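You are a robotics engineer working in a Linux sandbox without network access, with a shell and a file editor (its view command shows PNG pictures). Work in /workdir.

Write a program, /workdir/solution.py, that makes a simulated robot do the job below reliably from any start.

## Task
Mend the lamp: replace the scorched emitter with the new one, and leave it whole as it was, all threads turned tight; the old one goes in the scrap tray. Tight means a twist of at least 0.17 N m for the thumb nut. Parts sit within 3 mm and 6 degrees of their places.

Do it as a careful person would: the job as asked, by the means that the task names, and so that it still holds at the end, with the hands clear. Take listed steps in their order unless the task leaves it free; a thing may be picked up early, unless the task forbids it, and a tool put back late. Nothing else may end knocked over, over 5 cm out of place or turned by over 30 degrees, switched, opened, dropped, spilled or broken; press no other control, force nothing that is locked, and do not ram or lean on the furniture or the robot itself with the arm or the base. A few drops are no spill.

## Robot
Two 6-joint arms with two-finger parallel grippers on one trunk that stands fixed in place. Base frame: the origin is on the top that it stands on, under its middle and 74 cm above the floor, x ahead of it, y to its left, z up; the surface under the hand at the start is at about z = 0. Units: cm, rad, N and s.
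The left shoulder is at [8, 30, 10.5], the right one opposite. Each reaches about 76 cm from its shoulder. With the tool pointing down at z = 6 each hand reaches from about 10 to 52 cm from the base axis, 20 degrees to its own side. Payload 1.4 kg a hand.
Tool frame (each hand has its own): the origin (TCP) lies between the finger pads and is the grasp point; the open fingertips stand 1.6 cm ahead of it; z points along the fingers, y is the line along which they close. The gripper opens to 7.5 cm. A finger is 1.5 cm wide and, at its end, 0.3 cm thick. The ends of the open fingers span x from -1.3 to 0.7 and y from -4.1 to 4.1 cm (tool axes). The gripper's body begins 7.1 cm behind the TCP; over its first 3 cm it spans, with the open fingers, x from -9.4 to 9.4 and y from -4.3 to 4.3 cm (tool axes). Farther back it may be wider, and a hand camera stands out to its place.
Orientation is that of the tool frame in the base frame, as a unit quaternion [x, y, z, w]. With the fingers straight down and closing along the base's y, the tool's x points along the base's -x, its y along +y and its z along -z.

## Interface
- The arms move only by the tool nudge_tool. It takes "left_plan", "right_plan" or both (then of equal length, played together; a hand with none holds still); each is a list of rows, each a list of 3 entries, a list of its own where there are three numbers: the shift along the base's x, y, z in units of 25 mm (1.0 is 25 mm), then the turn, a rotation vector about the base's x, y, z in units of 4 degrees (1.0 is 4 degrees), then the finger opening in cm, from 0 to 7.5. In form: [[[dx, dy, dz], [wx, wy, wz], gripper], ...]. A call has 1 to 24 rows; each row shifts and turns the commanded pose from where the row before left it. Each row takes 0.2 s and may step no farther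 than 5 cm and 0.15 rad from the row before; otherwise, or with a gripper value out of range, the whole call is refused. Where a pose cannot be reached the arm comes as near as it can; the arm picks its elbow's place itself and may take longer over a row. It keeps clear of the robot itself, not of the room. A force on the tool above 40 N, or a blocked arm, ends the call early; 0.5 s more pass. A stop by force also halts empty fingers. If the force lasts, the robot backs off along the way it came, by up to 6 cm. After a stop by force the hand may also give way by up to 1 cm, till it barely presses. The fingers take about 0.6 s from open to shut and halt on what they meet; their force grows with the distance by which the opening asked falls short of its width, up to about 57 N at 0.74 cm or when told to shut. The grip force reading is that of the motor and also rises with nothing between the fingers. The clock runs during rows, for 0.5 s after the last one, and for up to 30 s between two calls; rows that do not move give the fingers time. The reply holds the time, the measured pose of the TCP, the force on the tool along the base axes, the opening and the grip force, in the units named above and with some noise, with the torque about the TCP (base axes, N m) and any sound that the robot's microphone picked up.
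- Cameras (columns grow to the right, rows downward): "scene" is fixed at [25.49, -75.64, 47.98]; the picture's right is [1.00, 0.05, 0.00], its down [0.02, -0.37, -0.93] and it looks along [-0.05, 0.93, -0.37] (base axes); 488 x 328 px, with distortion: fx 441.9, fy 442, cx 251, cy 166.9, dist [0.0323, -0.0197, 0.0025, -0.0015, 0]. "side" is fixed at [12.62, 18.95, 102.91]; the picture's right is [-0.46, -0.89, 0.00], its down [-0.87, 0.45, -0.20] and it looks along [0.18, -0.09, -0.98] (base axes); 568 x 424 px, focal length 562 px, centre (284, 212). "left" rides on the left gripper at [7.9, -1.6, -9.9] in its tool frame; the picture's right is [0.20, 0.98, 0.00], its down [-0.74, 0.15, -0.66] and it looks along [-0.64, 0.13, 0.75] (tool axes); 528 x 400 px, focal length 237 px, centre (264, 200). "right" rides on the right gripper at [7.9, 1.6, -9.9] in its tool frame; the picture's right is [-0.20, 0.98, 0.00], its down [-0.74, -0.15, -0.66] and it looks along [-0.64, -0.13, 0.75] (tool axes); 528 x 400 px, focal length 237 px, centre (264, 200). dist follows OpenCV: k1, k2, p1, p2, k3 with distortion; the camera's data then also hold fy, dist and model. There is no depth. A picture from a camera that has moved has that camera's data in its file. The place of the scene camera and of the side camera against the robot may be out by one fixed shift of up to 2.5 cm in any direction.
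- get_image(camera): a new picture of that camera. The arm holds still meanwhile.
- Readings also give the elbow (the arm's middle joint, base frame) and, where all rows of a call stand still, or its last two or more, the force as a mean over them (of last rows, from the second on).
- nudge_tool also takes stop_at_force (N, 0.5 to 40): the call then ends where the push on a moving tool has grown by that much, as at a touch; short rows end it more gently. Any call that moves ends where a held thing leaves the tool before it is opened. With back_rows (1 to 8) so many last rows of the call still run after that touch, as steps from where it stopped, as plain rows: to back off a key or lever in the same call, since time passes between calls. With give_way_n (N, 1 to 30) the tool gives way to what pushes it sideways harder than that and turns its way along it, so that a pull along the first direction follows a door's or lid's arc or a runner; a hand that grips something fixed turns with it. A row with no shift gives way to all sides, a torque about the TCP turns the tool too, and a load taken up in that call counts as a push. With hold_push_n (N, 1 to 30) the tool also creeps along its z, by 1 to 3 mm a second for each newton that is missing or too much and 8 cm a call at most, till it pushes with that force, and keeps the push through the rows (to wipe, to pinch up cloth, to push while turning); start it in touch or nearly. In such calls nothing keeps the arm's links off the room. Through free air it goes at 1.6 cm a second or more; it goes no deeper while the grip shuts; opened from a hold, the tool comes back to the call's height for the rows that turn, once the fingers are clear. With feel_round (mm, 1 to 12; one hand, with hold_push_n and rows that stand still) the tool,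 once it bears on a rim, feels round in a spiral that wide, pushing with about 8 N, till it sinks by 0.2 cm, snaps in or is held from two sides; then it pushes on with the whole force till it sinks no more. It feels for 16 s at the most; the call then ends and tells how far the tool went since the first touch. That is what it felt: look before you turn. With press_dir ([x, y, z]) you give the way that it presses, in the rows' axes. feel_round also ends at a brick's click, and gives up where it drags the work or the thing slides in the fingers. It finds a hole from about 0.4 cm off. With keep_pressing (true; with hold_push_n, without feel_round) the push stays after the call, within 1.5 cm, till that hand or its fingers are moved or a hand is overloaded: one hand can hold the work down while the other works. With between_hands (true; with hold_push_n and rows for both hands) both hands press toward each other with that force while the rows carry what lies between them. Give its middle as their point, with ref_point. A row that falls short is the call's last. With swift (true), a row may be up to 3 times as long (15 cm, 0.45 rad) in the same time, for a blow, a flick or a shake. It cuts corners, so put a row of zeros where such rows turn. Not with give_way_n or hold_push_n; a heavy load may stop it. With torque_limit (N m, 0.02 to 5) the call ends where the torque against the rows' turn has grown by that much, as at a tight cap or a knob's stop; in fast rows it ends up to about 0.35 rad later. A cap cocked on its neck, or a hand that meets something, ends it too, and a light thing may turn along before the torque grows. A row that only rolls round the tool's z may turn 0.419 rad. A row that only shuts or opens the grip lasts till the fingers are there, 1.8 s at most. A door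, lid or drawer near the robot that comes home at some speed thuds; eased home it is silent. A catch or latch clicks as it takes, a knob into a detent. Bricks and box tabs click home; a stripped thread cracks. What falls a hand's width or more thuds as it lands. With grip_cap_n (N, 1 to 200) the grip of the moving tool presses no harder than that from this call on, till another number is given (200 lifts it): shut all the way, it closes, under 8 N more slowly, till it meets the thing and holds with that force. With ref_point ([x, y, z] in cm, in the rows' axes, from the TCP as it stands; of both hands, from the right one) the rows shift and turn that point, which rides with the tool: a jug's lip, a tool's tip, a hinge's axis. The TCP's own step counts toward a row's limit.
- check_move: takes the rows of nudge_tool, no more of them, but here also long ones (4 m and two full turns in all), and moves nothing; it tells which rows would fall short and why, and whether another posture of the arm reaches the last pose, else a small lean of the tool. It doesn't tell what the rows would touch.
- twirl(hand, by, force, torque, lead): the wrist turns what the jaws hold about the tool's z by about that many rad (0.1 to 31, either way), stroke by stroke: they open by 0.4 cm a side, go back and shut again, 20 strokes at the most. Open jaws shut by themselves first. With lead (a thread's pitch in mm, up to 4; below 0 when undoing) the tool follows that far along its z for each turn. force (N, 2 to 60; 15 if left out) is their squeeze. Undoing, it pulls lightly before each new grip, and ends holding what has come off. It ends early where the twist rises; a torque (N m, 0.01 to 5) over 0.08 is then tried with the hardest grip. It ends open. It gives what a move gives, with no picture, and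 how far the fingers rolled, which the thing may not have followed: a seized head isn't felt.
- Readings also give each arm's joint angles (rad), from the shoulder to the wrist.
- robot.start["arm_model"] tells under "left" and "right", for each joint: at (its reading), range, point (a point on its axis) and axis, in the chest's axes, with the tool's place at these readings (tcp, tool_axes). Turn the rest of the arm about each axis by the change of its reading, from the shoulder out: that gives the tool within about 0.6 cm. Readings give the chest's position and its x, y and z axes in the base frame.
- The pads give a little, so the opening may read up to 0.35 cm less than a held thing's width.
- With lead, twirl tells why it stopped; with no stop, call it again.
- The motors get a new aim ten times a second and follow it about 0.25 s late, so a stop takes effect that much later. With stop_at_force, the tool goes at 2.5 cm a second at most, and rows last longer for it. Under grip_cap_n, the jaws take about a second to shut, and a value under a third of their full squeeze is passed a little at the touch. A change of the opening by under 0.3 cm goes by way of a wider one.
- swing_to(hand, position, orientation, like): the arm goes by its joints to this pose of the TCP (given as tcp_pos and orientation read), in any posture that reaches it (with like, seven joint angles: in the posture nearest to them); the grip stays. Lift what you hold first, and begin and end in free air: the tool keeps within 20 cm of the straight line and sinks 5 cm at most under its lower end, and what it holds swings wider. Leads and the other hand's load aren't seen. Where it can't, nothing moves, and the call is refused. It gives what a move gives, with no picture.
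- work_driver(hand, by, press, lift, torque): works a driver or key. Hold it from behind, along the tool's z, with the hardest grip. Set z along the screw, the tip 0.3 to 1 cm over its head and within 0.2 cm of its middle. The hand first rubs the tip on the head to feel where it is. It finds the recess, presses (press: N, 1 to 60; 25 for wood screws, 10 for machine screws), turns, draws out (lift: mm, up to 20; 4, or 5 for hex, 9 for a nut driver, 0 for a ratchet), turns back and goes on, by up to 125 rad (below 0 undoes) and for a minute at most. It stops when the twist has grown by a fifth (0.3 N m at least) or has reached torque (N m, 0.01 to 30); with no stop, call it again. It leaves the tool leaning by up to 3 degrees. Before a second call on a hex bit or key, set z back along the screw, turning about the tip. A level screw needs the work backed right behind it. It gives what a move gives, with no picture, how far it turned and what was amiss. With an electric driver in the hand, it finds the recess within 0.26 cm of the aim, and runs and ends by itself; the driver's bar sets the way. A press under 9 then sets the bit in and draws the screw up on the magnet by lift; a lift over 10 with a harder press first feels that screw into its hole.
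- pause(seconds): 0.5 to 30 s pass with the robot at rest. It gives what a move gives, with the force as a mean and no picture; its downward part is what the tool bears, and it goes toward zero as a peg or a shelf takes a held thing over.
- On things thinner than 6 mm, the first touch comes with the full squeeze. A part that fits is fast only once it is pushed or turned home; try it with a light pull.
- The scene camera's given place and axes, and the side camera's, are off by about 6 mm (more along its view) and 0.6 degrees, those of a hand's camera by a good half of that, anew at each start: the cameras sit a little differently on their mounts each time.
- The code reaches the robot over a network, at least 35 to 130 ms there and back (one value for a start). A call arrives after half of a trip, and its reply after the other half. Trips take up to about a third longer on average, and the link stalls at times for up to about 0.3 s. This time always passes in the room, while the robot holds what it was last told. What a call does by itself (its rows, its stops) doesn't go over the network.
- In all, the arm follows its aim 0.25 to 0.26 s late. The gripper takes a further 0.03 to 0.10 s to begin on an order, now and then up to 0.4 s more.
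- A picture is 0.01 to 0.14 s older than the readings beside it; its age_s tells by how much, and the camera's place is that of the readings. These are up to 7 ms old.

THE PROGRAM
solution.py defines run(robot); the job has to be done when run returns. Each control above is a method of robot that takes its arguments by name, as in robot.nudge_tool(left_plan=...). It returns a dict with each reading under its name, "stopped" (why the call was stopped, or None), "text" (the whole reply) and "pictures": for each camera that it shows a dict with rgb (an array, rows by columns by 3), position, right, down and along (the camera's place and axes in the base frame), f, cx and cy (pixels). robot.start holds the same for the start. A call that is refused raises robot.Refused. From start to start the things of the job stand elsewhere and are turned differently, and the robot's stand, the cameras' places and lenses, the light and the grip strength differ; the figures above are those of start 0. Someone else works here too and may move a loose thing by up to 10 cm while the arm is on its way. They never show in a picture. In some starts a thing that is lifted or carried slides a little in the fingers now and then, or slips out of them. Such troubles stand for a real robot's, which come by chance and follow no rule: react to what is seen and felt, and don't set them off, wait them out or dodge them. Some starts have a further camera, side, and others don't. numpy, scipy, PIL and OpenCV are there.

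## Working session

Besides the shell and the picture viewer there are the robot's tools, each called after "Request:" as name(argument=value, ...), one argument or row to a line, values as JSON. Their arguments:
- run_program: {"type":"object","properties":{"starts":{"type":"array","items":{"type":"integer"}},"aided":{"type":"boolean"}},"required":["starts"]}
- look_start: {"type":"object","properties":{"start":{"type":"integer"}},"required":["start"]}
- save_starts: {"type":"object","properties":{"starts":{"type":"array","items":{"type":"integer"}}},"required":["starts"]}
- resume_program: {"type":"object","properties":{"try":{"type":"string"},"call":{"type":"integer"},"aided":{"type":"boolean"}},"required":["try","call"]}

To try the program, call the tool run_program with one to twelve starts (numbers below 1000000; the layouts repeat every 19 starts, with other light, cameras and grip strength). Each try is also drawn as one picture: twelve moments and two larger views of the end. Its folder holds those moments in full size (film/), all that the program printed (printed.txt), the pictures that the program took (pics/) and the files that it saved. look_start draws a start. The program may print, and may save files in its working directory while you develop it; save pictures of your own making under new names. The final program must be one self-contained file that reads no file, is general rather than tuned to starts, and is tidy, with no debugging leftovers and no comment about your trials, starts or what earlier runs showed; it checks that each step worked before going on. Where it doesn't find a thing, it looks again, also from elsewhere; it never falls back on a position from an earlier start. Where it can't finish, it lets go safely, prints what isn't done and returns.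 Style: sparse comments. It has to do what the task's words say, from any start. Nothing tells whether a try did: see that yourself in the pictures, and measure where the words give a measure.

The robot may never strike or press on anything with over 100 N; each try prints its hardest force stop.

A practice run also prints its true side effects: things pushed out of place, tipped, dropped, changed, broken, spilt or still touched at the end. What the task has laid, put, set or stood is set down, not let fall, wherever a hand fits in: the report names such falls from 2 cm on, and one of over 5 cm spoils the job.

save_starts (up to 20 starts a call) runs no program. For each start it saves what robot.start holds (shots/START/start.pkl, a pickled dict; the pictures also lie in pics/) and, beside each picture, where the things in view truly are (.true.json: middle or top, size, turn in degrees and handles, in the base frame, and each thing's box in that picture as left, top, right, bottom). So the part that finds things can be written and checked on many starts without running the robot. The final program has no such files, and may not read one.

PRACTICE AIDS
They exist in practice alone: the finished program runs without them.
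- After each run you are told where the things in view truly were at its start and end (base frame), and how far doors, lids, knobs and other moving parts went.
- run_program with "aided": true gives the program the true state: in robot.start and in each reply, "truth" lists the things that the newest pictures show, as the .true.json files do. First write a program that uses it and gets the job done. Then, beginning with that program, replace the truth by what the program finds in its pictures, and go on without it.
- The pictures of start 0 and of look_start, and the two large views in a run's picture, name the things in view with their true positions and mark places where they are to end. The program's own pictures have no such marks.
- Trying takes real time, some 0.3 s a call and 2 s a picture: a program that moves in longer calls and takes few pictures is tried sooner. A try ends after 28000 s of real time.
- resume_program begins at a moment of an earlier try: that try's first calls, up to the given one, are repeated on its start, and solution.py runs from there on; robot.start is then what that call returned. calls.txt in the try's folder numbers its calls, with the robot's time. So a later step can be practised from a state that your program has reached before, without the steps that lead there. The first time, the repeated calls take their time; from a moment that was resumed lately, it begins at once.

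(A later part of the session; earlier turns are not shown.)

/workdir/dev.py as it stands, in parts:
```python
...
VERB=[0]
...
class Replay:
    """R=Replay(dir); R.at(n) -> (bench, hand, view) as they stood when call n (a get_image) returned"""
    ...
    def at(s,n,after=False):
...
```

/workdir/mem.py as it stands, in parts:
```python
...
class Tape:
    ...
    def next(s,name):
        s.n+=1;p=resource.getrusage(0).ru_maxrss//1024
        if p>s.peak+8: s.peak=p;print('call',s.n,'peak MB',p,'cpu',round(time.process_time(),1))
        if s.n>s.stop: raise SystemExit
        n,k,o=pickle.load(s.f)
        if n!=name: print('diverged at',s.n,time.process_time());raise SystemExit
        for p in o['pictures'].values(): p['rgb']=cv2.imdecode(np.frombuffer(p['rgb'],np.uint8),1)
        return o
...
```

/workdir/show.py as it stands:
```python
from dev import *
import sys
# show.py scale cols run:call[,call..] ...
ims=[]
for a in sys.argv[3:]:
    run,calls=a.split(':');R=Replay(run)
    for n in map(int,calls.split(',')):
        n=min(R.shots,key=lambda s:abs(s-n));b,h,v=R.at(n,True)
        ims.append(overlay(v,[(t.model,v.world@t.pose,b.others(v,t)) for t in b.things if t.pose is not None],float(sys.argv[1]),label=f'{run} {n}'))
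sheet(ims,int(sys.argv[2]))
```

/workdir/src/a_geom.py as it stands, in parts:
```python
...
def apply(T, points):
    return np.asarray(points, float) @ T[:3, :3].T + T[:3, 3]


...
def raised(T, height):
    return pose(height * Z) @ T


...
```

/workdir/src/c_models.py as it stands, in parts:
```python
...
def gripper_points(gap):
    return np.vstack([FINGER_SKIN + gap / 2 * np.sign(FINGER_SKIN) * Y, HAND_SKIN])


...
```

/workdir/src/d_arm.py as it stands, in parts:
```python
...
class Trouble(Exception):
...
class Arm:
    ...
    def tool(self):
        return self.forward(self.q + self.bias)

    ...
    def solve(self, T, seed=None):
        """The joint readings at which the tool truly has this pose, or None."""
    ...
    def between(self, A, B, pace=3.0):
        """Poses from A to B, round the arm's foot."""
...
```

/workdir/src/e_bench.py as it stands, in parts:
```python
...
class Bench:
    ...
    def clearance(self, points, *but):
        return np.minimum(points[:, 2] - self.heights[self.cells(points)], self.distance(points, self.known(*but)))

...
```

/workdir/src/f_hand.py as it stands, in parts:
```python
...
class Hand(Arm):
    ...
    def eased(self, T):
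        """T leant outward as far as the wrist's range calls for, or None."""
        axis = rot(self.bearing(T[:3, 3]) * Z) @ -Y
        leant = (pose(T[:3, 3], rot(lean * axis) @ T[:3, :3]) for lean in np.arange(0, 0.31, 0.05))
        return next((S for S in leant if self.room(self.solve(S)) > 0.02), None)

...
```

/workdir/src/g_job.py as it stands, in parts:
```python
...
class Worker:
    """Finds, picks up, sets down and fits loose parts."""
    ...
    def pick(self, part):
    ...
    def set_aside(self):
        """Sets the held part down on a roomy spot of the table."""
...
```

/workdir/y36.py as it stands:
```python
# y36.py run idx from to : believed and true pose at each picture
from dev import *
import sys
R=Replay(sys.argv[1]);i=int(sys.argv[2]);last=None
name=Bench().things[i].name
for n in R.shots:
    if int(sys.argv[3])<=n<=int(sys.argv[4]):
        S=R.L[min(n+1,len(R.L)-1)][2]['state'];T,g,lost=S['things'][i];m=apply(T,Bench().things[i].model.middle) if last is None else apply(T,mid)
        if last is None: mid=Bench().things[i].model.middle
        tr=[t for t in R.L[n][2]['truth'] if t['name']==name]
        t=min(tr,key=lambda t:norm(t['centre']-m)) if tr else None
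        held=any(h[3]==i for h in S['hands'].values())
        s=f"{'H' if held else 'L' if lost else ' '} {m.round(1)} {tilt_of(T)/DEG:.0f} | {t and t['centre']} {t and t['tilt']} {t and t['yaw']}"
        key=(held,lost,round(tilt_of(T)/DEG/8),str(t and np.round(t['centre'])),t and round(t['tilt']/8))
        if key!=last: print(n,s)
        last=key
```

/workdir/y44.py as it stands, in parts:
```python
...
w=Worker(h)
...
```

View /workdir/pics/o.png

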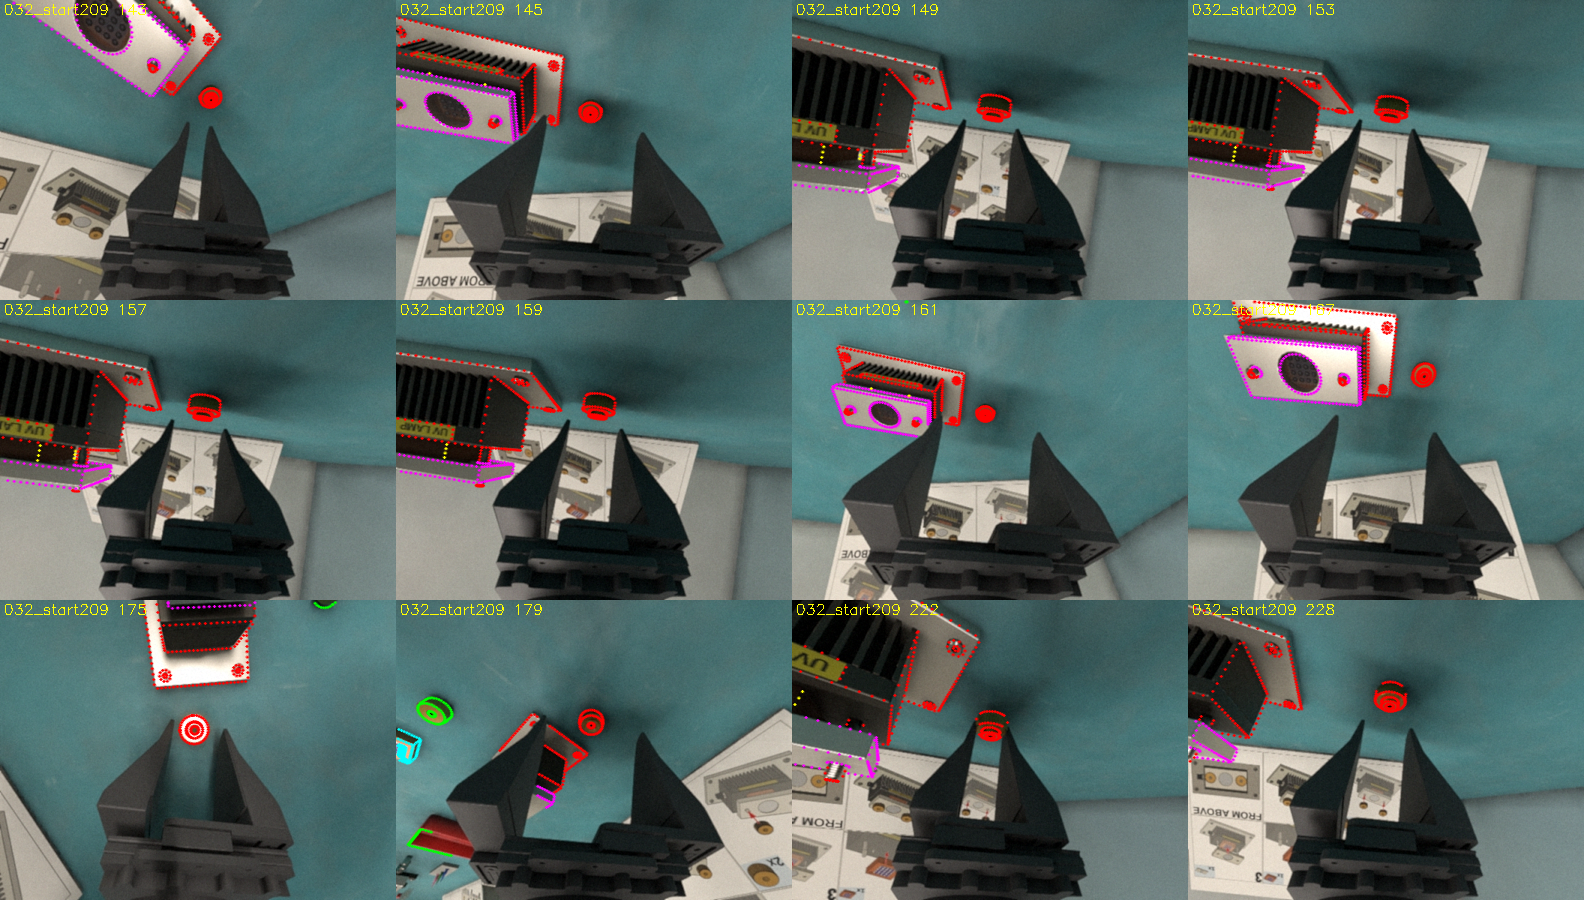

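```bash
cd /workdir && for d in runs/02[3-9]* runs/03*; do grep -H "slipped out" $d/out.txt | grep -v RESULT | cut -c1-100; done | awk -F: '{split($2,a," "); print $1,a[1],$0}' | awk '{print $1,$2,$7,$8}' | sed 's/runs.//;s/.out.txt//' | sort -u | tr '\n' ';'; echo; grep -c "left the tool" runs/032*/out.txt | tr '\n' ' '; echo; echo A; python y36.py 032_start217 6 328 503 | head; echo B;python y36.py 032_start212 5 130 175 | head;  awk '$1>=150 && $1<=175 && $3!="judge"' runs/032_start212/out.txt | cut -c1-150; echo; python y36.py 032_start216 5 136 165 | head;  awk '$1>=138 && $1<=163 && $3!="judge"' runs/032_start216/out.txt | cut -c1-150 | head -20;  python y36.py 032_start218 2 350 380 | head;  awk '$1>=352 && $1<=380 && $3!="judge"' runs/032_start218/out.txt | cut -c1-150 | head -20
```

```text
023_start106 250 thumb nut;025_start100 203 window frame;027_start210 152 scorched emitter;027_start211 170 new emitter;028_start219 158 scorched emitter;032_start217 <run_path>.Trouble slipped out;032_start217 raise slipped out');
runs/032_start209/out.txt:0 runs/032_start210/out.txt:0 runs/032_start212/out.txt:0 runs/032_start215/out.txt:0 runs/032_start216/out.txt:0 runs/032_start217/out.txt:4 runs/032_start218/out.txt:1 runs/032_start220/out.txt:0 runs/032_start222/out.txt:0 runs/032_start223/out.txt:0 
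A
332   [19.9 12.9  1.7] 79 | [23.3, 4.7, 1.0] 38 157.0
336 L [19.9 12.9  1.7] 79 | [23.3, 4.7, 1.0] 38 157.0
338   [23.5  4.8  1.2] 90 | [23.3, 4.7, 1.0] 38 157.0
342 L [23.5  4.8  1.2] 90 | [23.3, 4.7, 1.0] 38 157.0
393   [23.7  4.3  1.2] 90 | [23.3, 4.7, 1.0] 38 157.0
400 L [23.7  4.3  1.2] 90 | [23.3, 4.7, 1.0] 38 157.0
452   [23.7  4.4  1.2] 90 | [23.3, 4.7, 1.0] 38 157.0
456 L [23.6  4.7  1.2] 90 | [23.3, 4.7, 1.0] 38 157.0
B
134   [20.   1.4  0.7] 180 | [19.8, 1.3, 0.8] 180 177.0
151 H [20.2  1.5  2.2] 176 | [20.0, 1.1, 2.0] 180 179.0
154 H [ 28.2 -26.1   4.6] 92 | [28.2, -26.5, 4.2] 101 25.0
158   [ 27.7 -26.3   1.2] 90 | [27.9, -26.5, 1.2] 90 22.0
170 H [ 27.8 -26.5   2.6] 90 | [27.8, -26.7, 2.5] 90 12.0
172 H [ 27.7 -26.5   5.6] 90 | [27.7, -26.8, 5.5] 90 12.0
174 H [ 27.7 -26.5   8.4] 90 | [27.7, -26.8, 8.3] 90 12.0
151 337 held [-0.23  0.01  0.8 ] 131.2
151 337 aside thumb nut [ 28. -26.   0.]
154 350 taken 0 21
155 353 down 0.29 0.5
158 356 grip thumb nut 0.85 1.4 [ 27.36 -25.44   2.01] -1.17 0.84
164 365 at [-0.11 -0.14  0.27 -3.97  0.06 -2.93]
166 367 at [ 0.03 -0.07 -0.17 -3.12 -0.39 -4.01]
168 370 closed 2.24 2.45999999999999
170 372 held [-0.31  0.    0.63] 42.0
170 372 aside thumb nut [ 28. -28.   0.]
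170 372 TROUBLE there is no clear way
172 376 held [-0.32  0.01  0.59] 42.2
172 376 aside thumb nut [ 28. -28.   0.]
172 376 TROUBLE there is no clear way
174 380 held [-0.32  0.01  0.62] 42.3
174 380 aside thumb nut [ 28. -28.   0.]
174 380 TROUBLE there is no clear way
174 380 RESULT FAIL thumb nut 72 there is no clear way
175 384 aside thumb nut [ 28. -28.   0.]

139   [22.   0.6  1.5] 142 | [21.5, 0.6, 1.2] 90 -41.0
141   [21.7  0.4  1.2] 90 | [21.5, 0.6, 1.2] 90 -41.0
151 H [21.6  0.3  2.4] 93 | [21.5, 0.6, 2.5] 90 -85.0
153 H [ 9.9 10.   4. ] 89 | [9.8, 10.1, 3.8] 88 -32.0
157   [9.9 9.9 1.2] 90 | [9.8, 9.9, 1.2] 90 -109.0
138 322 DROP thumb nut [20.69 -0.97  8.78]
141 330 confirm True [21.74  0.44  1.23] 90 2 [(0.45, 68), (0.38, 64)]
141 330 FOUND thumb nut [21.26 -0.12  1.23] -40 90
141 330 grip thumb nut 1.54 0.7 [22.03  0.79  2.12] 0.87 0.12
147 342 at [ 0.06  0.01 -0.16  0.08 -0.2   0.17]
149 345 closed 2.29 2.460000000000008
151 347 held [0.7  0.03 0.93] 84.9
151 347 aside thumb nut [10. 10.  0.]
153 355 taken 0 21
154 358 down 0.04 0.5
157 361 grip thumb nut 0.85 1.4 [10.81  9.61  2.01] 2.8 0.84
157 361 TROUBLE there is no clear way
158 377 grip thumb nut 0.85 1.4 [10.81  9.61  2.01] 2.8 0.84
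158 377 TROUBLE there is no clear way
159 392 grip thumb nut 0.85 1.4 [10.81  9.61  2.01] 2.8 0.84
159 392 TROUBLE there is no clear way
159 392 RESULT FAIL thumb nut 70 there is no clear way
160 405 grip thumb nut 0.09 1.4 [11.98 -7.97  1.79] 0.85 0.0
160 405 TROUBLE there is no clear way
161 416 grip thumb nut 0.09 1.4 [11.98 -7.97  1.79] 0.85 0.0
353   [18.5 -3.6  1.8] 140 | [18.9, -4.2, 1.8] 141 -60.0
377   [19.4 -3.3  1.9] 142 | [19.8, -3.7, 1.7] 144 -51.0
352 673 DROP window frame [27.23 -5.88 10.4 ]
355 680 confirm True [18.49 -3.62  1.78] 140 2 [(0.77, 143), (0.73, 111)]
357 687 confirm True [18.49 -3.62  1.78] 140 3 [(0.77, 143), (0.73, 111), (0.69, 111)]
357 687 FOUND window frame [18.77 -3.45  2.17] 32 140
357 687 grip window frame 3.11 1.4 [18.83 -4.17  3.1 ] 2.12 0.72
363 701 at [-0.    0.05 -0.01  0.22 -0.26  0.05]
364 702 closed 3.2 4.087938832892027
367 705 grip window frame 3.45 1.4 [18.69 -3.18  3.04] 2.19 0.12
373 714 at [-0.05  0.07  0.01 -0.13 -0.09 -0.19]
374 715 closed 3.31 4.243280341116607
377 718 grip window frame 3.39 1.4 [19.29 -3.13  3.31] -0.88 0.3
377 718 TROUBLE there is no clear way
378 725 grip window frame 3.39 1.4 [19.29 -3.13  3.31] -0.88 0.3
378 725 TROUBLE there is no clear way
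379 731 grip window frame 3.39 1.4 [19.29 -3.13  3.31] -0.88 0.3
379 731 TROUBLE there is no clear way
379 731 RESULT FAIL window frame 58 there is no clear way
```

```bash
cd /workdir && cat y44.py; cat > y50.py <<'E'
from dev import *
import sys,time
np.set_printoptions(precision=2,suppress=True,legacy='1.25',linewidth=150);VERB[0]=1
def dbg(h,G,o):
    print('limits',h.limits.T);print('start',h.q,'goal',h.solve(G))
    points=gripper_points(max(o,h.gap))
    for T in h.between(h.tool(),G,2.5):
        lift=next((l for l in np.arange(0,16,.4) if h.bench.clearance(apply(raised(T,l),points),h.held).min()>1.6),99)
        q=h.solve(raised(T,lift));print(T[:3,3],round(lift,1),q,h.eased(raised(T,lift)) is not None)
for run,n,i in (('032_start212',170,5),('032_start216',157,5),('032_start218',377,2)):
    b,h,v=Replay(run).at(n,True);w=Worker(h);t=b.things[i];t.lost=False
    def tr(G,o=0): dbg(h,G,o);raise Trouble('')
    h.travel=tr
    try: w.set_aside() if h.held else w.pick(t)
    except Trouble as e: print(e)
E
python y50.py | cut -c1-110 | awk 'NR%2==1 || /limits|start|grip|aside|False/'
```

```text
from dev import *
import sys
np.set_printoptions(precision=2,suppress=True,linewidth=150)
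R=Replay(sys.argv[1]);n=int(sys.argv[2])
b,h,v=R.at(max(s for s in R.shots if s<=n),True)
S=R.L[n+1][2]['state'];h.read(R.L[n][2] if h.name+'_finger_gap' in R.L[n][2] else R.L[n-1][2])
for t,(t.pose,t.grip,t.lost) in zip(b.things,S['things']): pass
i=S['hands'][h.name][3];h.held=None if i is None else b.things[i]
print(h.q,h.limits.T,h.tool())
for z in range(0,12,2): q=h.solve(raised(h.tool(),z),h.q);print(z,q,h.room(q),h.solve(raised(h.tool(),z)),h.eased(raised(h.tool(),z)) is not None)
w=Worker(h)
if h.held:
    h.held.pose=h.tool()@inv(h.held.grip)
    inside=grid(np.linspace(-1.6, 1.6, 5), np.linspace(-3, 3, 7)) + 0.4 * Z
    spot,Rr=w.choose_landing(apply(b.tray.pose, inside), 0.3 * norm(inside), True);G=raised(w.over(spot,Rr),4.2)
else:
    p=b.things[5];g=w.choose_grip(p);G=w.above(p,p.pose@g[0])
print(G,h.solve(G),h.way_to(G,0) is not None)
for T in h.between(h.tool(),G,2.5): print(T[:3,3],h.solve(T),h.eased(T) is not None,h.eased(raised(T,5)) is not None,round(b.clearance(apply(T,gripper_points(4)),h.held).min(),1))
print(b.clearance(apply(h.tool(),gripper_points(4)),h.held).min())
P=apply(h.tool(),gripper_points(4));print(P[b.clearance(P,h.held).argmin()],gripper_points(4)[b.clearance(P,h.held).argmin()])
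aside thumb nut [ 28. -28.   0.]
limits [[-2.58 -1.54  0.03 -1.54  0.03 -2.06]
 [ 3.02  2.06  3.05  1.54  3.11  2.06]]
start [0.6  0.13 2.18 1.26 2.31 2.03] goal [-0.4   0.22  2.1   1.16  1.12  0.74]
[ 27.66 -25.72   3.52] 3.6 [ 0.52 -0.02  2.12  1.32  2.23  1.87] True
[ 27.78 -26.28   3.82] 0.0 [ 0.32 -0.11  2.27  1.04  2.02  1.59] True
[ 27.88 -26.84   4.12] 0.0 [ 0.1  -0.15  2.27  0.99  1.76  1.34] True
[ 27.97 -27.4    4.42] 0.0 [-0.1  -0.09  2.24  1.    1.51  1.13] True
[ 28.04 -27.97   4.72] 0.0 [-0.27  0.04  2.18  1.06  1.29  0.93] True
[ 28.1  -28.54   5.01] 0.0 [-0.4   0.22  2.1   1.16  1.12  0.74] True
grip thumb nut 0.85 1.4 [10.81  9.61  2.01] 2.8 0.84
limits [[-2.58 -1.54  0.03 -1.54  0.03 -2.06]
 [ 3.02  2.06  3.05  1.54  3.11  2.06]]
start [1.31 0.48 1.51 1.15 1.45 1.66] goal [ 1.21  0.51  1.58  1.07  0.71 -1.58]
[10.23  9.56  5.6 ] 0.0 [1.33 0.5  1.46 1.18 1.49 1.56] True
[10.28  9.57  5.51] 99 None False
[10.3   9.57  5.47] 99 None False
[10.32  9.57  5.43] 99 None False
[10.35  9.57  5.38] 99 None False
[10.37  9.57  5.34] 99 None False
[10.39  9.58  5.3 ] 99 None False
[10.42  9.58  5.26] 99 None False
[10.44  9.58  5.21] 99 None False
[10.46  9.58  5.17] 99 None False
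[10.49  9.58  5.13] 99 None False
[10.51  9.59  5.08] 99 None False
[10.53  9.59  5.04] 99 None False
[10.56  9.59  5.  ] 99 None False
[10.58  9.59  4.96] 99 None False
[10.6   9.59  4.91] 99 None False
[10.63  9.59  4.87] 99 None False
[10.65  9.6   4.83] 99 None False
[10.67  9.6   4.78] 99 None False
[10.7   9.6   4.74] 99 None False
[10.74  9.6   4.66] 0.8 [ 1.27  0.3   1.82  0.68  0.88 -1.04] True
[10.79  9.61  4.57] 0.4 [ 1.23  0.42  1.68  0.92  0.75 -1.39] True

grip window frame 3.14 1.4 [19.86 -3.81  3.21] 2.26 0.72
limits [[-2.58 -1.54  0.03 -1.54  0.03 -2.06]
start [ 1.28  0.28  1.73  1.19  1.66 -0.93] goal [ 0.82  0.03  2.1   0.87  0.86 -1.43]
[19.12 -3.38  6.79] 0.0 [ 1.18  0.15  1.87  1.05  1.46 -1.06] True
[19.42 -3.55  6.43] 0.0 [ 1.04  0.06  1.98  0.94  1.24 -1.2 ] True
[19.71 -3.72  6.06] 0.4 [ 0.9   0.02  2.06  0.9   0.99 -1.35] True
```

```bash
cd /workdir && python y36.py 032_start222 3 404 447 | head;  awk '$1>=406 && $1<=446 && $3!="judge"' runs/032_start222/out.txt | cut -c1-150 | head -30; python y36.py 032_start210 3 424 700 | head -8;  python y36.py 032_start223 5 136 150 | head -3; python y36.py 032_start223 6 163 176 | head -3;  awk '$1>=137 && $1<=176 && $3=="FOUND"' runs/032_start223/out.txt; awk '$1>=340 && $1<=364 && $3!="judge"' runs/032_start210/out.txt | cut -c1-250 | head -12;  awk '$1>=405 && $1<=418 && $3!="judge"' runs/032_start215/out.txt | cut -c1-250 | head -12; python show.py 0.75 4 032_start222:407,409,415,417 032_start210:426,428,430,432 032_start223:138,140,165,167
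```

```text
407   [34.8 19.3  5.6] 0 | [33.2, 19.2, 5.6] 0 -110.0
406 899 DROP scorched emitter [34.44 20.2  10.37]
409 906 confirm True [34.72 19.49  5.59] 0 2 [(0.61, 97), (0.58, 100)]
409 906 FOUND scorched emitter [34.72 19.49  4.98] -20 0
409 906 grip scorched emitter 0.04 1.4 [34.68 19.4   6.8 ] -1.92 0.0
415 919 at [ 0.01  0.07 -0.07 -0.25 -0.07 -0.1 ]
416 925 closed 3.97 3.6000000000000156
419 930 TROUBLE the scorched emitter is stuck
421 933 grip scorched emitter 0.43 0.7 [33.66 19.65  6.92] -0.34 0.24
423 938 grip scorched emitter 0.13 1.4 [34.89 19.29  6.8 ] -1.86 0.0
429 947 at [ 0.09 -0.01 -0.01 -0.21 -0.04  0.18]
430 953 closed 3.94 3.6000000000000085
433 958 TROUBLE the scorched emitter is stuck
435 961 grip scorched emitter 0.55 0.7 [33.67 19.6   6.91] -0.29 0.36
437 966 grip scorched emitter 0.13 1.4 [34.84 19.15  6.8 ] -1.86 0.0
441 973 at [-0.02 -0.05  0.   -0.   -0.03  0.22]
442 979 closed 3.94 3.600000000000012
445 984 TROUBLE the scorched emitter is stuck
445 984 RESULT FAIL scorched emitter 85 the scorched emitter is stuck
426   [ 34.2 -25.8   1.3] 23 | [33.5, -25.4, 1.4] 25 -80.0
430 L [ 34.2 -25.8   1.3] 23 | [33.5, -25.4, 1.4] 25 -80.0
441 L [ 34.2 -25.8   1.3] 23 | None None None
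444 L [ 34.2 -25.8   1.3] 23 | [33.5, -25.4, 1.4] 25 -80.0
446   [ 35.5 -26.3   0.2] 27 | [33.5, -25.4, 1.4] 25 -80.0
448 L [ 35.5 -26.3   0.2] 27 | [33.5, -25.4, 1.4] 25 -80.0
456 L [ 35.5 -26.3   0.2] 27 | None None None
458 L [ 35.5 -26.3   0.2] 27 | [33.5, -25.4, 1.4] 25 -80.0
138   [44.2 20.8  0.7] 180 | [43.6, 21.4, 0.8] 180 -3.0
140 L [44.  20.7  0.7] 180 | [43.6, 21.4, 0.8] 180 -3.0
142   [44.  20.8  0.7] 180 | [43.6, 21.4, 0.8] 180 -3.0
165   [44.  21.1  0.7] 180 | [43.6, 21.4, 0.8] 180 -3.0
167 L [44.  20.7  0.7] 180 | [43.6, 21.4, 0.8] 180 -3.0
169   [44.1 20.7  0.7] 180 | [43.6, 21.4, 0.8] 180 -3.0
140 322 FOUND thumb nut [44.01 20.73  1.45] 26 180
144 334 FOUND thumb nut [44.03 20.77  1.45] 34 180
148 345 FOUND thumb nut [43.93 20.81  1.45] 32 180
167 377 FOUND thumb nut [44.01 20.75  1.45] -26 180
171 388 FOUND thumb nut [44.07 20.7   1.45] -27 180
175 398 FOUND thumb nut [44.08 20.77  1.45] -27 180
343 782 at [ 0.06  0.05  0.11 -0.17  0.05  1.28]
344 784 closed 2.26 2.459999999999983
346 786 held [0.02 0.01 0.16] 1.5
350 792 DROP thumb nut [ 34.31 -13.9   10.53]
356 808 SAYS ["right hand out of reach, approached as far as the arm can: row 23 (row 23: the arm would meet the robot's body; short by 1.5 cm and 0.07 rad)"]
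357 809 TROUBLE the arm fell short
358 812 grip thumb nut 2.08 1.4 [  6.48 -16.98   2.62] 2.08 0.43
359 815 SAYS ["right hand out of reach, approached as far as the arm can: row 10 (row 10: the arm would meet the robot's body; short by 0.3 cm and 0.0 rad)"]
360 816 TROUBLE the arm fell short
361 818 grip thumb nut 2.08 1.4 [  6.48 -16.98   2.62] 2.08 0.43
362 820 SAYS ["right hand out of reach, approached as far as the arm can: row 5 (row 5: the arm would meet the robot's body; short by 1.7 cm and 0.0 rad)"]
363 821 TROUBLE the arm fell short
405 874 patch 267
405 874 RESULT ok scorched emitter 49
405 874 grip scorched emitter 0.23 1.4 [35.8  -9.22  2.85] -1.37 0.24
407 878 grip scorched emitter 0.23 1.4 [35.82 -9.22  2.31] -1.37 0.24
411 882 at [-0.09 -0.12 -0.02  0.11 -0.2  -0.02]
412 884 closed 3.53 3.600000000000005
416 891 SAYS ["left hand out of reach, approached as far as the arm can: row 1 (row 1: the arm can't take that pose from this posture; short by 0.0 cm and 0.052 rad)"]
417 892 RESULT FAIL scorched emitter 17 the arm fell short
418 894 grip new emitter 0.1 1.4 [21.49  7.94  1.81] -1.57 0.0
```

View /workdir/pics/o.png

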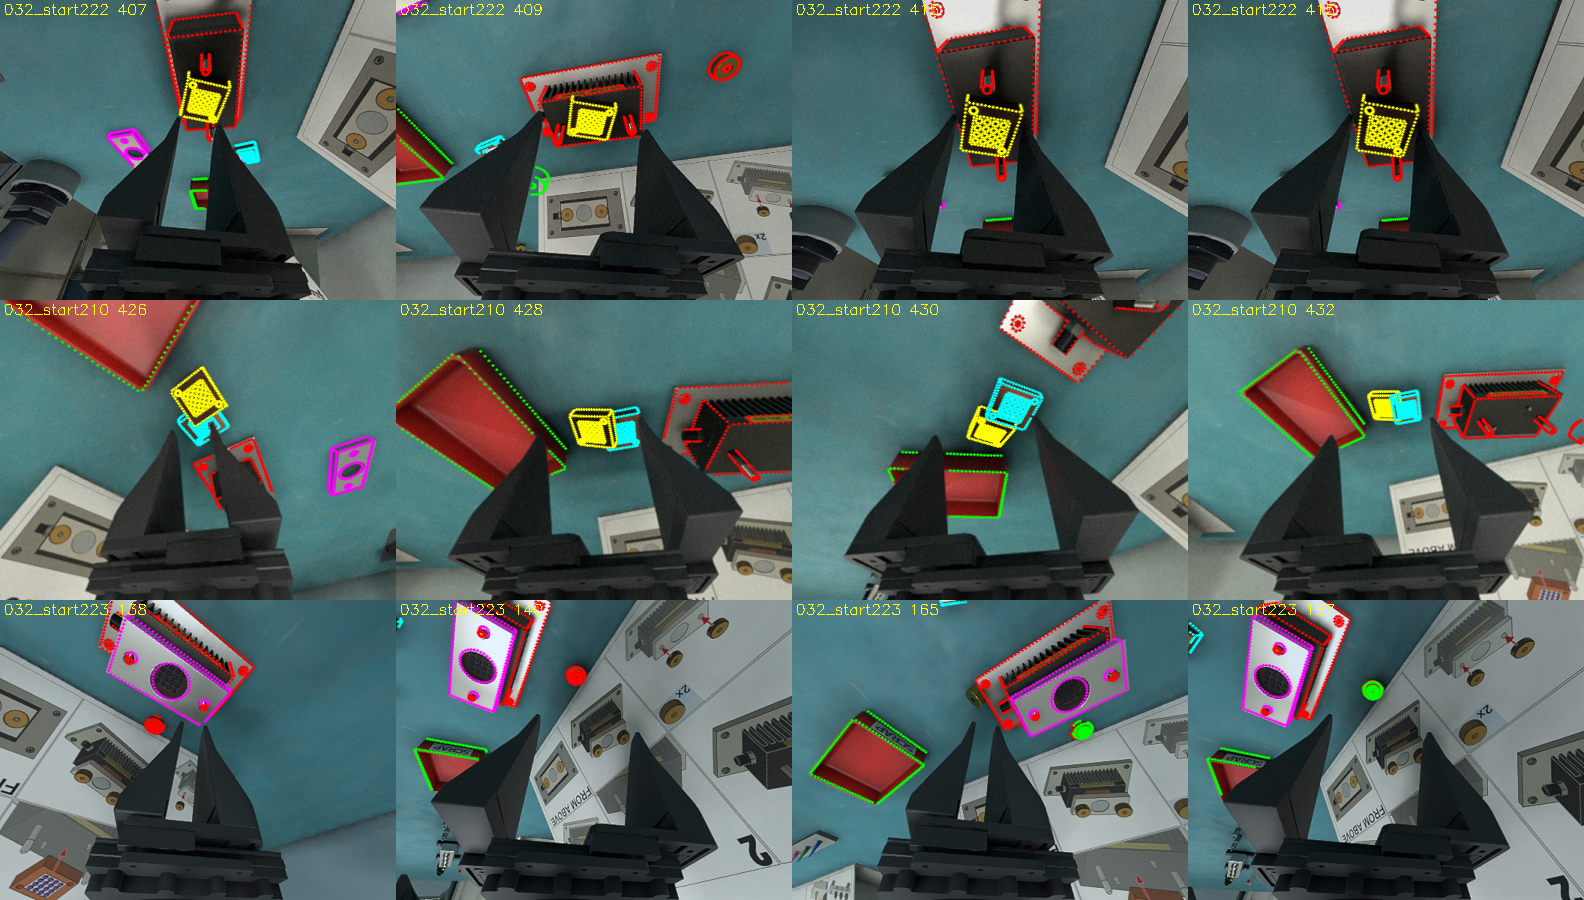

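```bash
cd /workdir && awk '$1>=425 && $1<=432' runs/032_start210/out.txt | awk '$3!="judge" || $7>0.36' | cut -c1-130 | uniq | head -50; awk '$1>=433 && $3=="confirm"' runs/032_start210/out.txt | head -12
```

```text
425 934 DROP scorched emitter [ 35.51 -25.21   6.16]
426 934 judge scorched emitter False 0.37 0.55 1.0 0.0 0.0 4 [ 34.25 -25.83   0.49] 1
426 934 judge scorched emitter False 0.59 0.49 1.0 0.0 0.08 -1 [ 33.62 -25.71   1.79] 91
426 934 judge scorched emitter False 0.39 0.62 1.0 0.11 0.04 0 [ 34.51 -27.7    2.19] 90
426 934 judge scorched emitter False 0.4 0.42 1.0 0.0 0.0 9 [ 34.26 -26.17   1.22] 0
426 934 judge scorched emitter False 0.37 0.54 1.0 0.0 0.0 4 [ 34.25 -25.84   0.53] 0
426 934 judge scorched emitter False 0.48 0.46 0.71 0.27 0.22 6 [ 34.32 -24.73   0.02] 180
426 934 judge scorched emitter False 0.59 0.52 1.0 0.0 0.0 38 [ 34.21 -25.55   0.73] 23
426 934 judge scorched emitter True 0.6 0.52 1.0 0.0 0.0 39 [ 34.21 -25.54   0.73] 23
426 934 judge scorched emitter False 0.71 0.45 1.0 0.0 0.08 5 [ 33.69 -26.11   1.42] 92
426 934 judge scorched emitter True 0.53 0.64 1.0 0.0 0.14 4 [ 34.68 -26.27  -0.21] 102
426 934 judge scorched emitter True 0.5 0.68 1.0 0.0 0.06 9 [ 34.5  -27.13  -0.59] 89
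426 934 judge scorched emitter False 0.4 0.7 1.0 0.0 0.1 5 [ 32.75 -26.36   1.53] 96
426 934 judge scorched emitter True 0.6 0.52 1.0 0.0 0.0 35 [ 34.21 -25.54   0.72] 23
428 940 judge scorched emitter True 0.4 0.85 1.0 0.0 0.23 -8 [ 35.62 -27.84  -0.49] 113
428 940 judge scorched emitter True 0.5 0.64 1.0 0.0 0.16 -2 [ 35.04 -26.69   0.3 ] 75
428 940 judge scorched emitter False 0.55 0.53 1.0 0.0 0.14 2 [ 35.15 -25.37   1.25] 51
428 940 judge scorched emitter True 0.6 0.52 1.0 0.0 0.0 40 [ 34.21 -25.55   0.74] 23
428 940 judge scorched emitter False 0.4 0.64 1.0 0.0 0.0 13 [ 34.39 -25.56   0.73] 25
428 940 judge scorched emitter False 0.54 0.39 1.0 0.49 0.0 19 [ 34.26 -26.02   1.84] 156
428 940 judge scorched emitter False 0.39 0.61 1.0 0.56 0.0 14 [ 34.49 -26.06   1.77] 155
428 940 judge scorched emitter False 0.57 0.38 0.71 0.3 0.22 5 [ 34.35 -25.03   0.24] 158
428 940 confirm False [ 34.24 -25.78   1.29] 23 2 [(0.6, 71)]
430 946 judge scorched emitter True 0.38 0.76 1.0 0.0 0.25 -1 [ 35.65 -27.58   0.12] 122
430 946 judge scorched emitter False 0.41 0.66 1.0 0.0 0.0 11 [ 34.37 -25.57   0.71] 25
430 946 judge scorched emitter False 0.41 0.66 1.0 0.0 0.0 11 [ 34.37 -25.55   0.73] 25
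430 946 judge scorched emitter True 0.6 0.52 1.0 0.0 0.0 40 [ 34.21 -25.55   0.74] 23
430 946 judge scorched emitter False 0.4 0.64 1.0 0.0 0.0 13 [ 34.39 -25.56   0.73] 25
430 946 judge scorched emitter False 0.41 0.66 1.0 0.0 0.0 12 [ 34.37 -25.55   0.73] 25
430 946 judge scorched emitter False 0.54 0.39 1.0 0.49 0.0 19 [ 34.26 -26.02   1.84] 156
430 946 judge scorched emitter False 0.39 0.61 1.0 0.56 0.0 14 [ 34.49 -26.06   1.77] 155
430 946 judge scorched emitter False 0.41 0.6 1.0 0.43 0.0 12 [ 34.43 -26.08   1.8 ] 156
430 946 judge scorched emitter False 0.57 0.38 0.71 0.3 0.22 5 [ 34.35 -25.03   0.24] 158
430 946 confirm False [ 34.24 -25.78   1.29] 23 3 [(0.6, 71)]
432 954 judge scorched emitter False 0.4 0.59 0.82 0.47 0.0 10 [ 34.63 -25.83   1.17] 180
432 954 judge scorched emitter False 0.4 0.59 0.82 0.46 0.0 10 [ 34.64 -25.82   1.14] 180
432 954 judge scorched emitter False 0.5 0.5 1.0 0.0 0.13 0 [ 33.61 -26.37   1.78] 79
432 954 judge scorched emitter False 0.58 0.4 1.0 0.0 0.08 4 [ 35.29 -25.58   0.69] 59
432 954 judge scorched emitter False 0.46 0.45 1.0 0.0 0.1 3 [ 33.36 -23.97   2.05] 114
432 954 judge scorched emitter False 0.62 0.26 1.0 0.0 0.07 5 [ 33.73 -26.     0.95] 113
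448 1003 confirm False [ 35.45 -26.31   0.23] 27 2 []
462 1044 confirm False [ 34.85 -25.19   4.21] 75 2 [(0.76, 50)]
464 1052 confirm False [ 34.85 -25.19   4.21] 75 3 [(0.76, 50)]
485 1117 confirm False [ 36.23 -24.52   1.08] 53 2 [(0.52, 32)]
487 1125 confirm False [ 36.23 -24.52   1.08] 53 3 [(0.52, 32)]
496 1148 confirm False [ 34.53 -26.23   0.8 ] 117 2 [(0.46, 46)]
498 1158 confirm False [ 34.4  -25.64   1.29] 25 3 [(0.5, 66)]
516 1221 confirm False [ 34.55 -25.46   2.03] 47 2 [(0.37, 36)]
519 1231 confirm False [ 34.55 -25.46   2.03] 47 3 [(0.37, 36)]
525 1250 confirm False [ 33.1  -25.68   1.13] 117 2 [(0.67, 32)]
527 1258 confirm False [ 33.1  -25.68   1.13] 117 3 [(0.67, 32)]
537 1290 confirm False [ 35.61 -25.74   0.67] 113 2 [(0.66, 53)]
```

```bash
cd /workdir && cat src/b_vision.py
```

```text
# ---------------------------------------------------------------- edge models

BLURS = (2.5, 1.4, 0.8, 0.55)
TABLE, OPAQUE, RED, WARM, GREY, PALE, DARK, BLACK, CLEAR = range(9)
DIRECTIONS = unit(np.array([p for p in itertools.product(range(-3, 4), repeat=3) if np.abs(p).max() == 3], np.float32))


class Model:
    """Edges, round outlines, coloured specks and the solids that may hide them."""

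    def __init__(self):
        self.edges = np.zeros((0, 7))  # point, tangent, weight
        self.rounds = np.zeros((0, 8))  # point on the axis, axis, signed radius, weight
        self.specks = np.zeros((0, 4))  # point, colour
        self.blanks = np.zeros((0, 3))  # points amid plain faces
        self.solids, self.aspects = [], {}

    def outline(self):
        return np.vstack([solid.points for solid in self.solids])

    def middle(self):
        return (self.outline.min(axis=0) + self.outline.max(axis=0)) / 2

    def radius(self):
        return norm(self.outline - self.middle).max()

    def colour(self):
        return np.bincount(self.specks[:, 3].astype(int)).argmax()

    def line(self, a, b, n, weight=1.0):
        a, b = np.array(a, float), np.array(b, float)
        points = a + ((np.arange(n) + 0.7) / (n + 0.4))[:, None] * (b - a)
        self.edges = np.vstack([self.edges, np.c_[points, np.tile(np.r_[unit(b - a), weight], (n, 1))]])
        return self

    def rectangle(self, hx, hy, z, nx, ny, weight=1.0):
        for s in (-1, 1):
            self.line((-hx, s * hy, z), (hx, s * hy, z), nx, weight)
            self.line((s * hx, -hy, z), (s * hx, hy, z), ny, weight)
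        return self

    def uprights(self, hx, hy, z0, z1, n, weight=1.0):
        for x, y in itertools.product((-hx, hx), (-hy, hy)):
            self.line((x, y, z0), (x, y, z1), n, weight)
        return self

    def circle(self, x, y, z, radius, n, weight=1.0):
        a = np.arange(n) * 2 * np.pi / n
        c, s, one = np.cos(a), np.sin(a), np.ones(n)
        self.edges = np.vstack([self.edges, np.c_[x + radius * c, y + radius * s, z * one, -s, c, 0 * one, weight * one]])
        return self

    def block(self, hx, hy, z0, z1):
        self.solids.append(Solid(corners((-hx, -hy, z0), (hx, hy, z1))))
        return self

    def rod(self, a, b, radius, n, weight=1.0):
        a, b = np.array(a, float), np.array(b, float)
        axis = unit(b - a)
        points = a + ((np.arange(n) + 0.5) / max(n, 1))[:, None] * (b - a)
        for r in (-radius, radius):
            self.rounds = np.vstack([self.rounds, np.c_[points, np.tile(np.r_[axis, r, weight], (n, 1))]])
        u = unit(np.cross(axis, X))
        ring = radius * np.array([rot(axis * k * np.pi / 8) @ u for k in range(16)])
        self.solids.append(Solid(np.vstack([a + ring, b + ring])))
        return self

    def painted(self, colour_at):
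        points = np.vstack([solid.skin(self.radius / 8) for solid in self.solids])
        colours = np.broadcast_to(colour_at(*points.T), len(points))
        self.specks = np.c_[points, colours][colours != CLEAR]
        return self

    def plain(self, xs, ys, z, where=lambda x, y: True):
        self.blanks = np.vstack([self.blanks, [(x, y, z) for x in xs for y in ys if where(x, y)]])
        return self

    def plus(self, other, T):
        both = Model()
        for kind in ('edges', 'rounds'):
            rows = getattr(other, kind).copy()
            rows[:, :3], rows[:, 3:6] = apply(T, rows[:, :3]), rows[:, 3:6] @ T[:3, :3].T
            setattr(both, kind, np.vstack([getattr(self, kind), rows]))
        both.specks = np.vstack([self.specks, np.c_[apply(T, other.specks[:, :3]), other.specks[:, 3]]])
        both.solids = self.solids + [Solid(apply(T, s.points)) for s in other.solids]
        return both

    def samples(self, eye):
        centre, axis, radius = self.rounds[:, :3], self.rounds[:, 3:6], self.rounds[:, 6:7]
        sight = eye - centre
        sight -= axis * (sight * axis).sum(axis=1, keepdims=True)
        sine = np.clip(abs(radius) / (norm(sight)[:, None] + 1e-9), 0, 0.9)
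        rim = centre + abs(radius) * sine * unit(sight) + radius * np.sqrt(1 - sine ** 2) * np.cross(axis, unit(sight))
        return np.vstack([self.edges, np.c_[rim, axis, self.rounds[:, 7]]])

    def hides(self, eye, points, margin=-0.004):
        return np.any([np.zeros(len(points), bool)] + [solid.hides(eye, points, margin) for solid in self.solids], axis=0)

    def aspect(self, key):
        """Some of the edges and specks that show toward one of the DIRECTIONS."""
        if key not in self.aspects:
            eye = self.middle + 20 * DIRECTIONS[key]
            shown = [rows[~self.hides(eye, rows[:, :3])].astype(np.float32) for rows in (self.samples(eye), self.specks)]
            weight = np.cumsum(shown[0][:, 6])
            self.aspects[key] = (shown[0][np.searchsorted(weight, np.linspace(0, weight[-1], 80, endpoint=False))],
                                 shown[1][np.linspace(0, len(shown[1]) - 1, 48).astype(int)])
        return self.aspects[key]

    def shown(self, places):
        """Edges and specks for each of many poses in a camera's frame."""
        eyes = -(places[:, None, :3, 3] @ places[:, :3, :3])[:, 0] - self.middle
        keys, which = np.unique((eyes @ DIRECTIONS.T).argmax(axis=1), return_inverse=True)
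        return [np.array(rows)[which] for rows in zip(*map(self.aspect, keys))]


class Fit:
    def __init__(self, T, score=0.0, support=0.0, count=0, cov=np.eye(6)):
        self.T, self.score, self.support, self.count, self.cov = T, score, support, count, cov


class Picture:
    """A camera picture. Poses given to it are in the camera's frame: x right, y down, z along."""

    def __init__(self, data):
        self.rgb = np.asarray(data['rgb'], np.float32)
        self.f, self.centre = float(data['f']), np.array([data['cx'], data['cy']]) - 0.5
        if data.get('dist') is not None:
            K = np.array([[self.f, 0, self.centre[0]], [0, self.f, self.centre[1]], [0, 0, 1]])
            self.rgb = cv2.undistort(self.rgb, K, np.asarray(data['dist'], float))
        axes = np.array([data['right'], data['down'], data['along']], float).T
        self.told = pose(data['position'], Rotation.from_matrix(axes).as_matrix())
        self.size = np.array(self.rgb.shape[1::-1])
        soft = cv2.GaussianBlur(self.rgb, (0, 0), 0.7)
        self.gx, self.gy = (cv2.Scharr(soft, -1, dx, 1 - dx, scale=1 / 32) for dx in (1, 0))
        self.blind = np.zeros(self.rgb.shape[:2], np.uint8)
        self.rough = [2 * cv2.GaussianBlur(g, (0, 0), 1.3) for g in (self.gx, self.gy)]

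    def project(self, points):
        return self.f * points[..., :2] / np.maximum(points[..., 2:], 0.2) + self.centre

    def pixels(self, points):
        at = np.clip(self.project(points) + 0.5, 0, self.size - 1).astype(int)
        return at[..., 1], at[..., 0]

    def rays(self, pixels):
        pixels = np.asarray(pixels, float)
        return np.concatenate([(pixels - self.centre) / self.f, np.ones(pixels.shape[:-1] + (1,))], axis=-1)

    def shadow(self, hulls, margin):
        """The pixels that these convex bodies cover."""
        mask = np.zeros(self.rgb.shape[:2], np.uint8)
        for hull in hulls:
            if hull[:, 2].min() > 0:
                cv2.fillConvexPoly(mask, cv2.convexHull(self.project(hull).round().astype(np.int32)), 1)
        return cv2.dilate(mask, disc(margin))

    def open_to_view(self, points, others=()):
        uv = self.project(points)
        inside = (points[:, 2] > 1) & (uv > 2).all(axis=1) & (uv < self.size - 3).all(axis=1)
        for other, place in others:
            back = inv(place)
            inside &= ~other.hides(back[:3, 3], apply(back, points), 0.08)
        return inside & (self.blind[self.pixels(points)] == 0)

    def visible(self, model, T, others=()):
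        eye = inv(T)[:3, 3]
        rows = model.samples(eye)
        points = apply(T, rows[:, :3])
        return rows, self.open_to_view(points, others) & ~model.hides(eye, rows[:, :3])

    def normals(self, rows, T):
        uv = self.project(apply(T, rows[:, :3]))
        along = unit(self.project(apply(T, rows[:, :3] + 0.01 * rows[:, 3:6])) - uv)
        return uv, along[:, ::-1] * (1, -1)

    def strength(self, uv, normal, offsets):
        """How strong an edge that runs across each normal is, at these offsets along it."""
        along = normal[:, ::-1] * (-1, 1)
        gx = gy = 0
        for aside in (-1.0, 0.0, 1.0):
            at = ((uv + aside * along)[:, None] + offsets[None, :, None] * normal[:, None]).astype(np.float32)
            gx = gx + cv2.remap(self.gx, at, None, cv2.INTER_CUBIC) / 3
            gy = gy + cv2.remap(self.gy, at, None, cv2.INTER_CUBIC) / 3
        nx, ny = normal[:, 0, None, None], normal[:, 1, None, None]
        return norm(gx * nx + gy * ny), norm(gy * nx - gx * ny)

    def crossings(self, uv, normal, reach):
        """Offsets and merits of the best few edges near each sample."""
        offsets = np.arange(-reach, reach + 0.01, 0.5)
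        across, askew = self.strength(uv, normal, offsets)
        before, here, after = across[:, :-2], across[:, 1:-1], across[:, 2:]
        merit = edge_merit(here, askew[:, 1:-1]) * ((here > before) & (here >= after))
        where = offsets[1:-1] + 0.25 * (after - before) / np.maximum(2 * here - before - after, 1e-6) * (merit > 0)
        best = np.argsort(-merit, axis=1)[:, :4]
        return np.take_along_axis(where, best, 1), np.take_along_axis(merit, best, 1)

    def jacobian(self, rows, T, normal):
        points = apply(T, rows[:, :3])
        depth = points[:, 2:]
        slope = np.c_[normal, -(normal * points[:, :2]).sum(axis=1, keepdims=True) / depth] * self.f / depth
        slope = slope @ T[:3, :3]
        return np.c_[slope, np.cross(rows[:, :3], slope)]

    def scores(self, rows, places):
        """A rough match of edge samples for each of many poses, good to about two pixels."""
        turned = places[:, :3, :3].transpose(0, 2, 1)
        points = rows[..., :3] @ turned + places[:, None, :3, 3]
        uv = self.project(points)
        along = unit(self.project(points + 0.01 * rows[..., 3:6] @ turned) - uv).astype(np.float32)
        gx, gy = (cv2.remap(g, uv.astype(np.float32), None, cv2.INTER_LINEAR) for g in self.rough)
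        tx, ty = along[..., :1], along[..., 1:]
        return edge_merit(norm(gx * ty - gy * tx), norm(gx * tx + gy * ty)).mean(axis=1)

    def refine(self, model, T, prior, stiffness, others=(), blurs=BLURS):
        return refine([(self, model, others)], T, prior, stiffness, blurs)

    def shifts(self, model, T, reach, others=(), count=3):
        """The model's best places within so many pixels, as poses."""
        rows, keep = self.visible(model, T, others)
        rows = rows[keep][::1 + keep.sum() // 300]
        if len(rows) < 8:
            return [T]
        uv, normal = self.normals(rows, T)
        span = int(1.5 * reach) + 1
        merit = edge_merit(*self.strength(uv, normal, np.arange(-span, span + 1.0))) * rows[:, 6:]
        grid = np.stack(np.meshgrid(*[np.arange(-reach, reach + 1)] * 2), axis=-1)
        score = merit[np.arange(len(rows)), (grid @ normal.T).round().astype(int) + span].sum(axis=-1).astype(np.float32)
        score = score - cv2.GaussianBlur(score, (0, 0), 3)
        peaks = np.argwhere(score == cv2.dilate(score, np.ones((5, 5), np.uint8)))
        peaks = sorted(peaks, key=lambda p: -score[tuple(p)])[:count]
        middle = apply(T, rows[:, :3].mean(axis=0))
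        moved = [unit(self.rays(self.project(middle) + grid[tuple(p)])) * norm(middle) for p in peaks]
        return [pose(m - middle) @ T for m in moved]

    def locate(self, model, prior, stiffness, others=(), reach=12, count=3):
        starts = [prior] + self.shifts(model, prior, reach, others, count)
        return max((self.refine(model, T, prior, stiffness, others) for T in starts), key=lambda fit: fit.score)


def refine(sights, T, prior, stiffness, blurs=BLURS):
    """Pulls models onto the edges of their pictures; stiffness is the inverse covariance about the prior pose."""
    for blur in blurs:
        found = []
        for picture, model, others in sights:
            rows, keep = picture.visible(model, T, others)
            if keep.sum() >= 8:
                start, normal = picture.normals(rows[keep], T)
                found.append((picture, rows[keep], start, normal, *picture.crossings(start, normal, np.ceil(2 + 2 * blur))))
        if not found:
            return Fit(T)
        for _ in range(4):
            away = twist_of(inv(prior) @ T)
            H, pull, hits = stiffness.copy(), -stiffness @ away, []
            for picture, rows, start, normal, where, merit in found:
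                miss = where - ((picture.project(apply(T, rows[:, :3])) - start) * normal).sum(axis=1, keepdims=True)
                belief = merit * np.exp(-0.5 * (miss / blur) ** 2)
                share = belief / (belief.sum(axis=1, keepdims=True) + 0.15) * rows[:, 6:] / blur ** 2
                J = picture.jacobian(rows, T, normal)
                H += J.T @ (J * share.sum(axis=1, keepdims=True))
                pull += J.T @ (share * miss).sum(axis=1)
                hits.append((merit * np.exp(-0.5 * (miss / 0.7) ** 2)).max(axis=1))
            T = T @ step(np.linalg.solve(H, pull))
    hits, rows = np.concatenate(hits), np.vstack([sight[1] for sight in found])
    weights, points = rows[:, 6], apply(T, rows[:, :3])
    # Samples on one line of sight, as on a face seen edge-on, count only once in the score.
    sphere = unit(points) * norm(points).mean()
    crowding = np.maximum(np.exp(-cdist(sphere, sphere, 'sqeuclidean') / 0.04) @ weights / 1.5, 1)
    score = (hits - 0.3) @ (weights / crowding) - 0.25 * away @ stiffness @ away
    return Fit(T, score, np.average(hits, weights=weights), weights.sum(), np.linalg.inv(H))


def edge_merit(across, askew):
    clean = np.maximum(across - 1.2 * askew - 1.0, 0)
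    return clean / (clean + 3.0)


def disc(size):
    return cv2.getStructuringElement(cv2.MORPH_ELLIPSE, (size, size))


def springs(shift, turn):
    return np.diag(1 / np.r_[np.broadcast_to(shift, 3), np.broadcast_to(turn, 3)] ** 2)
```

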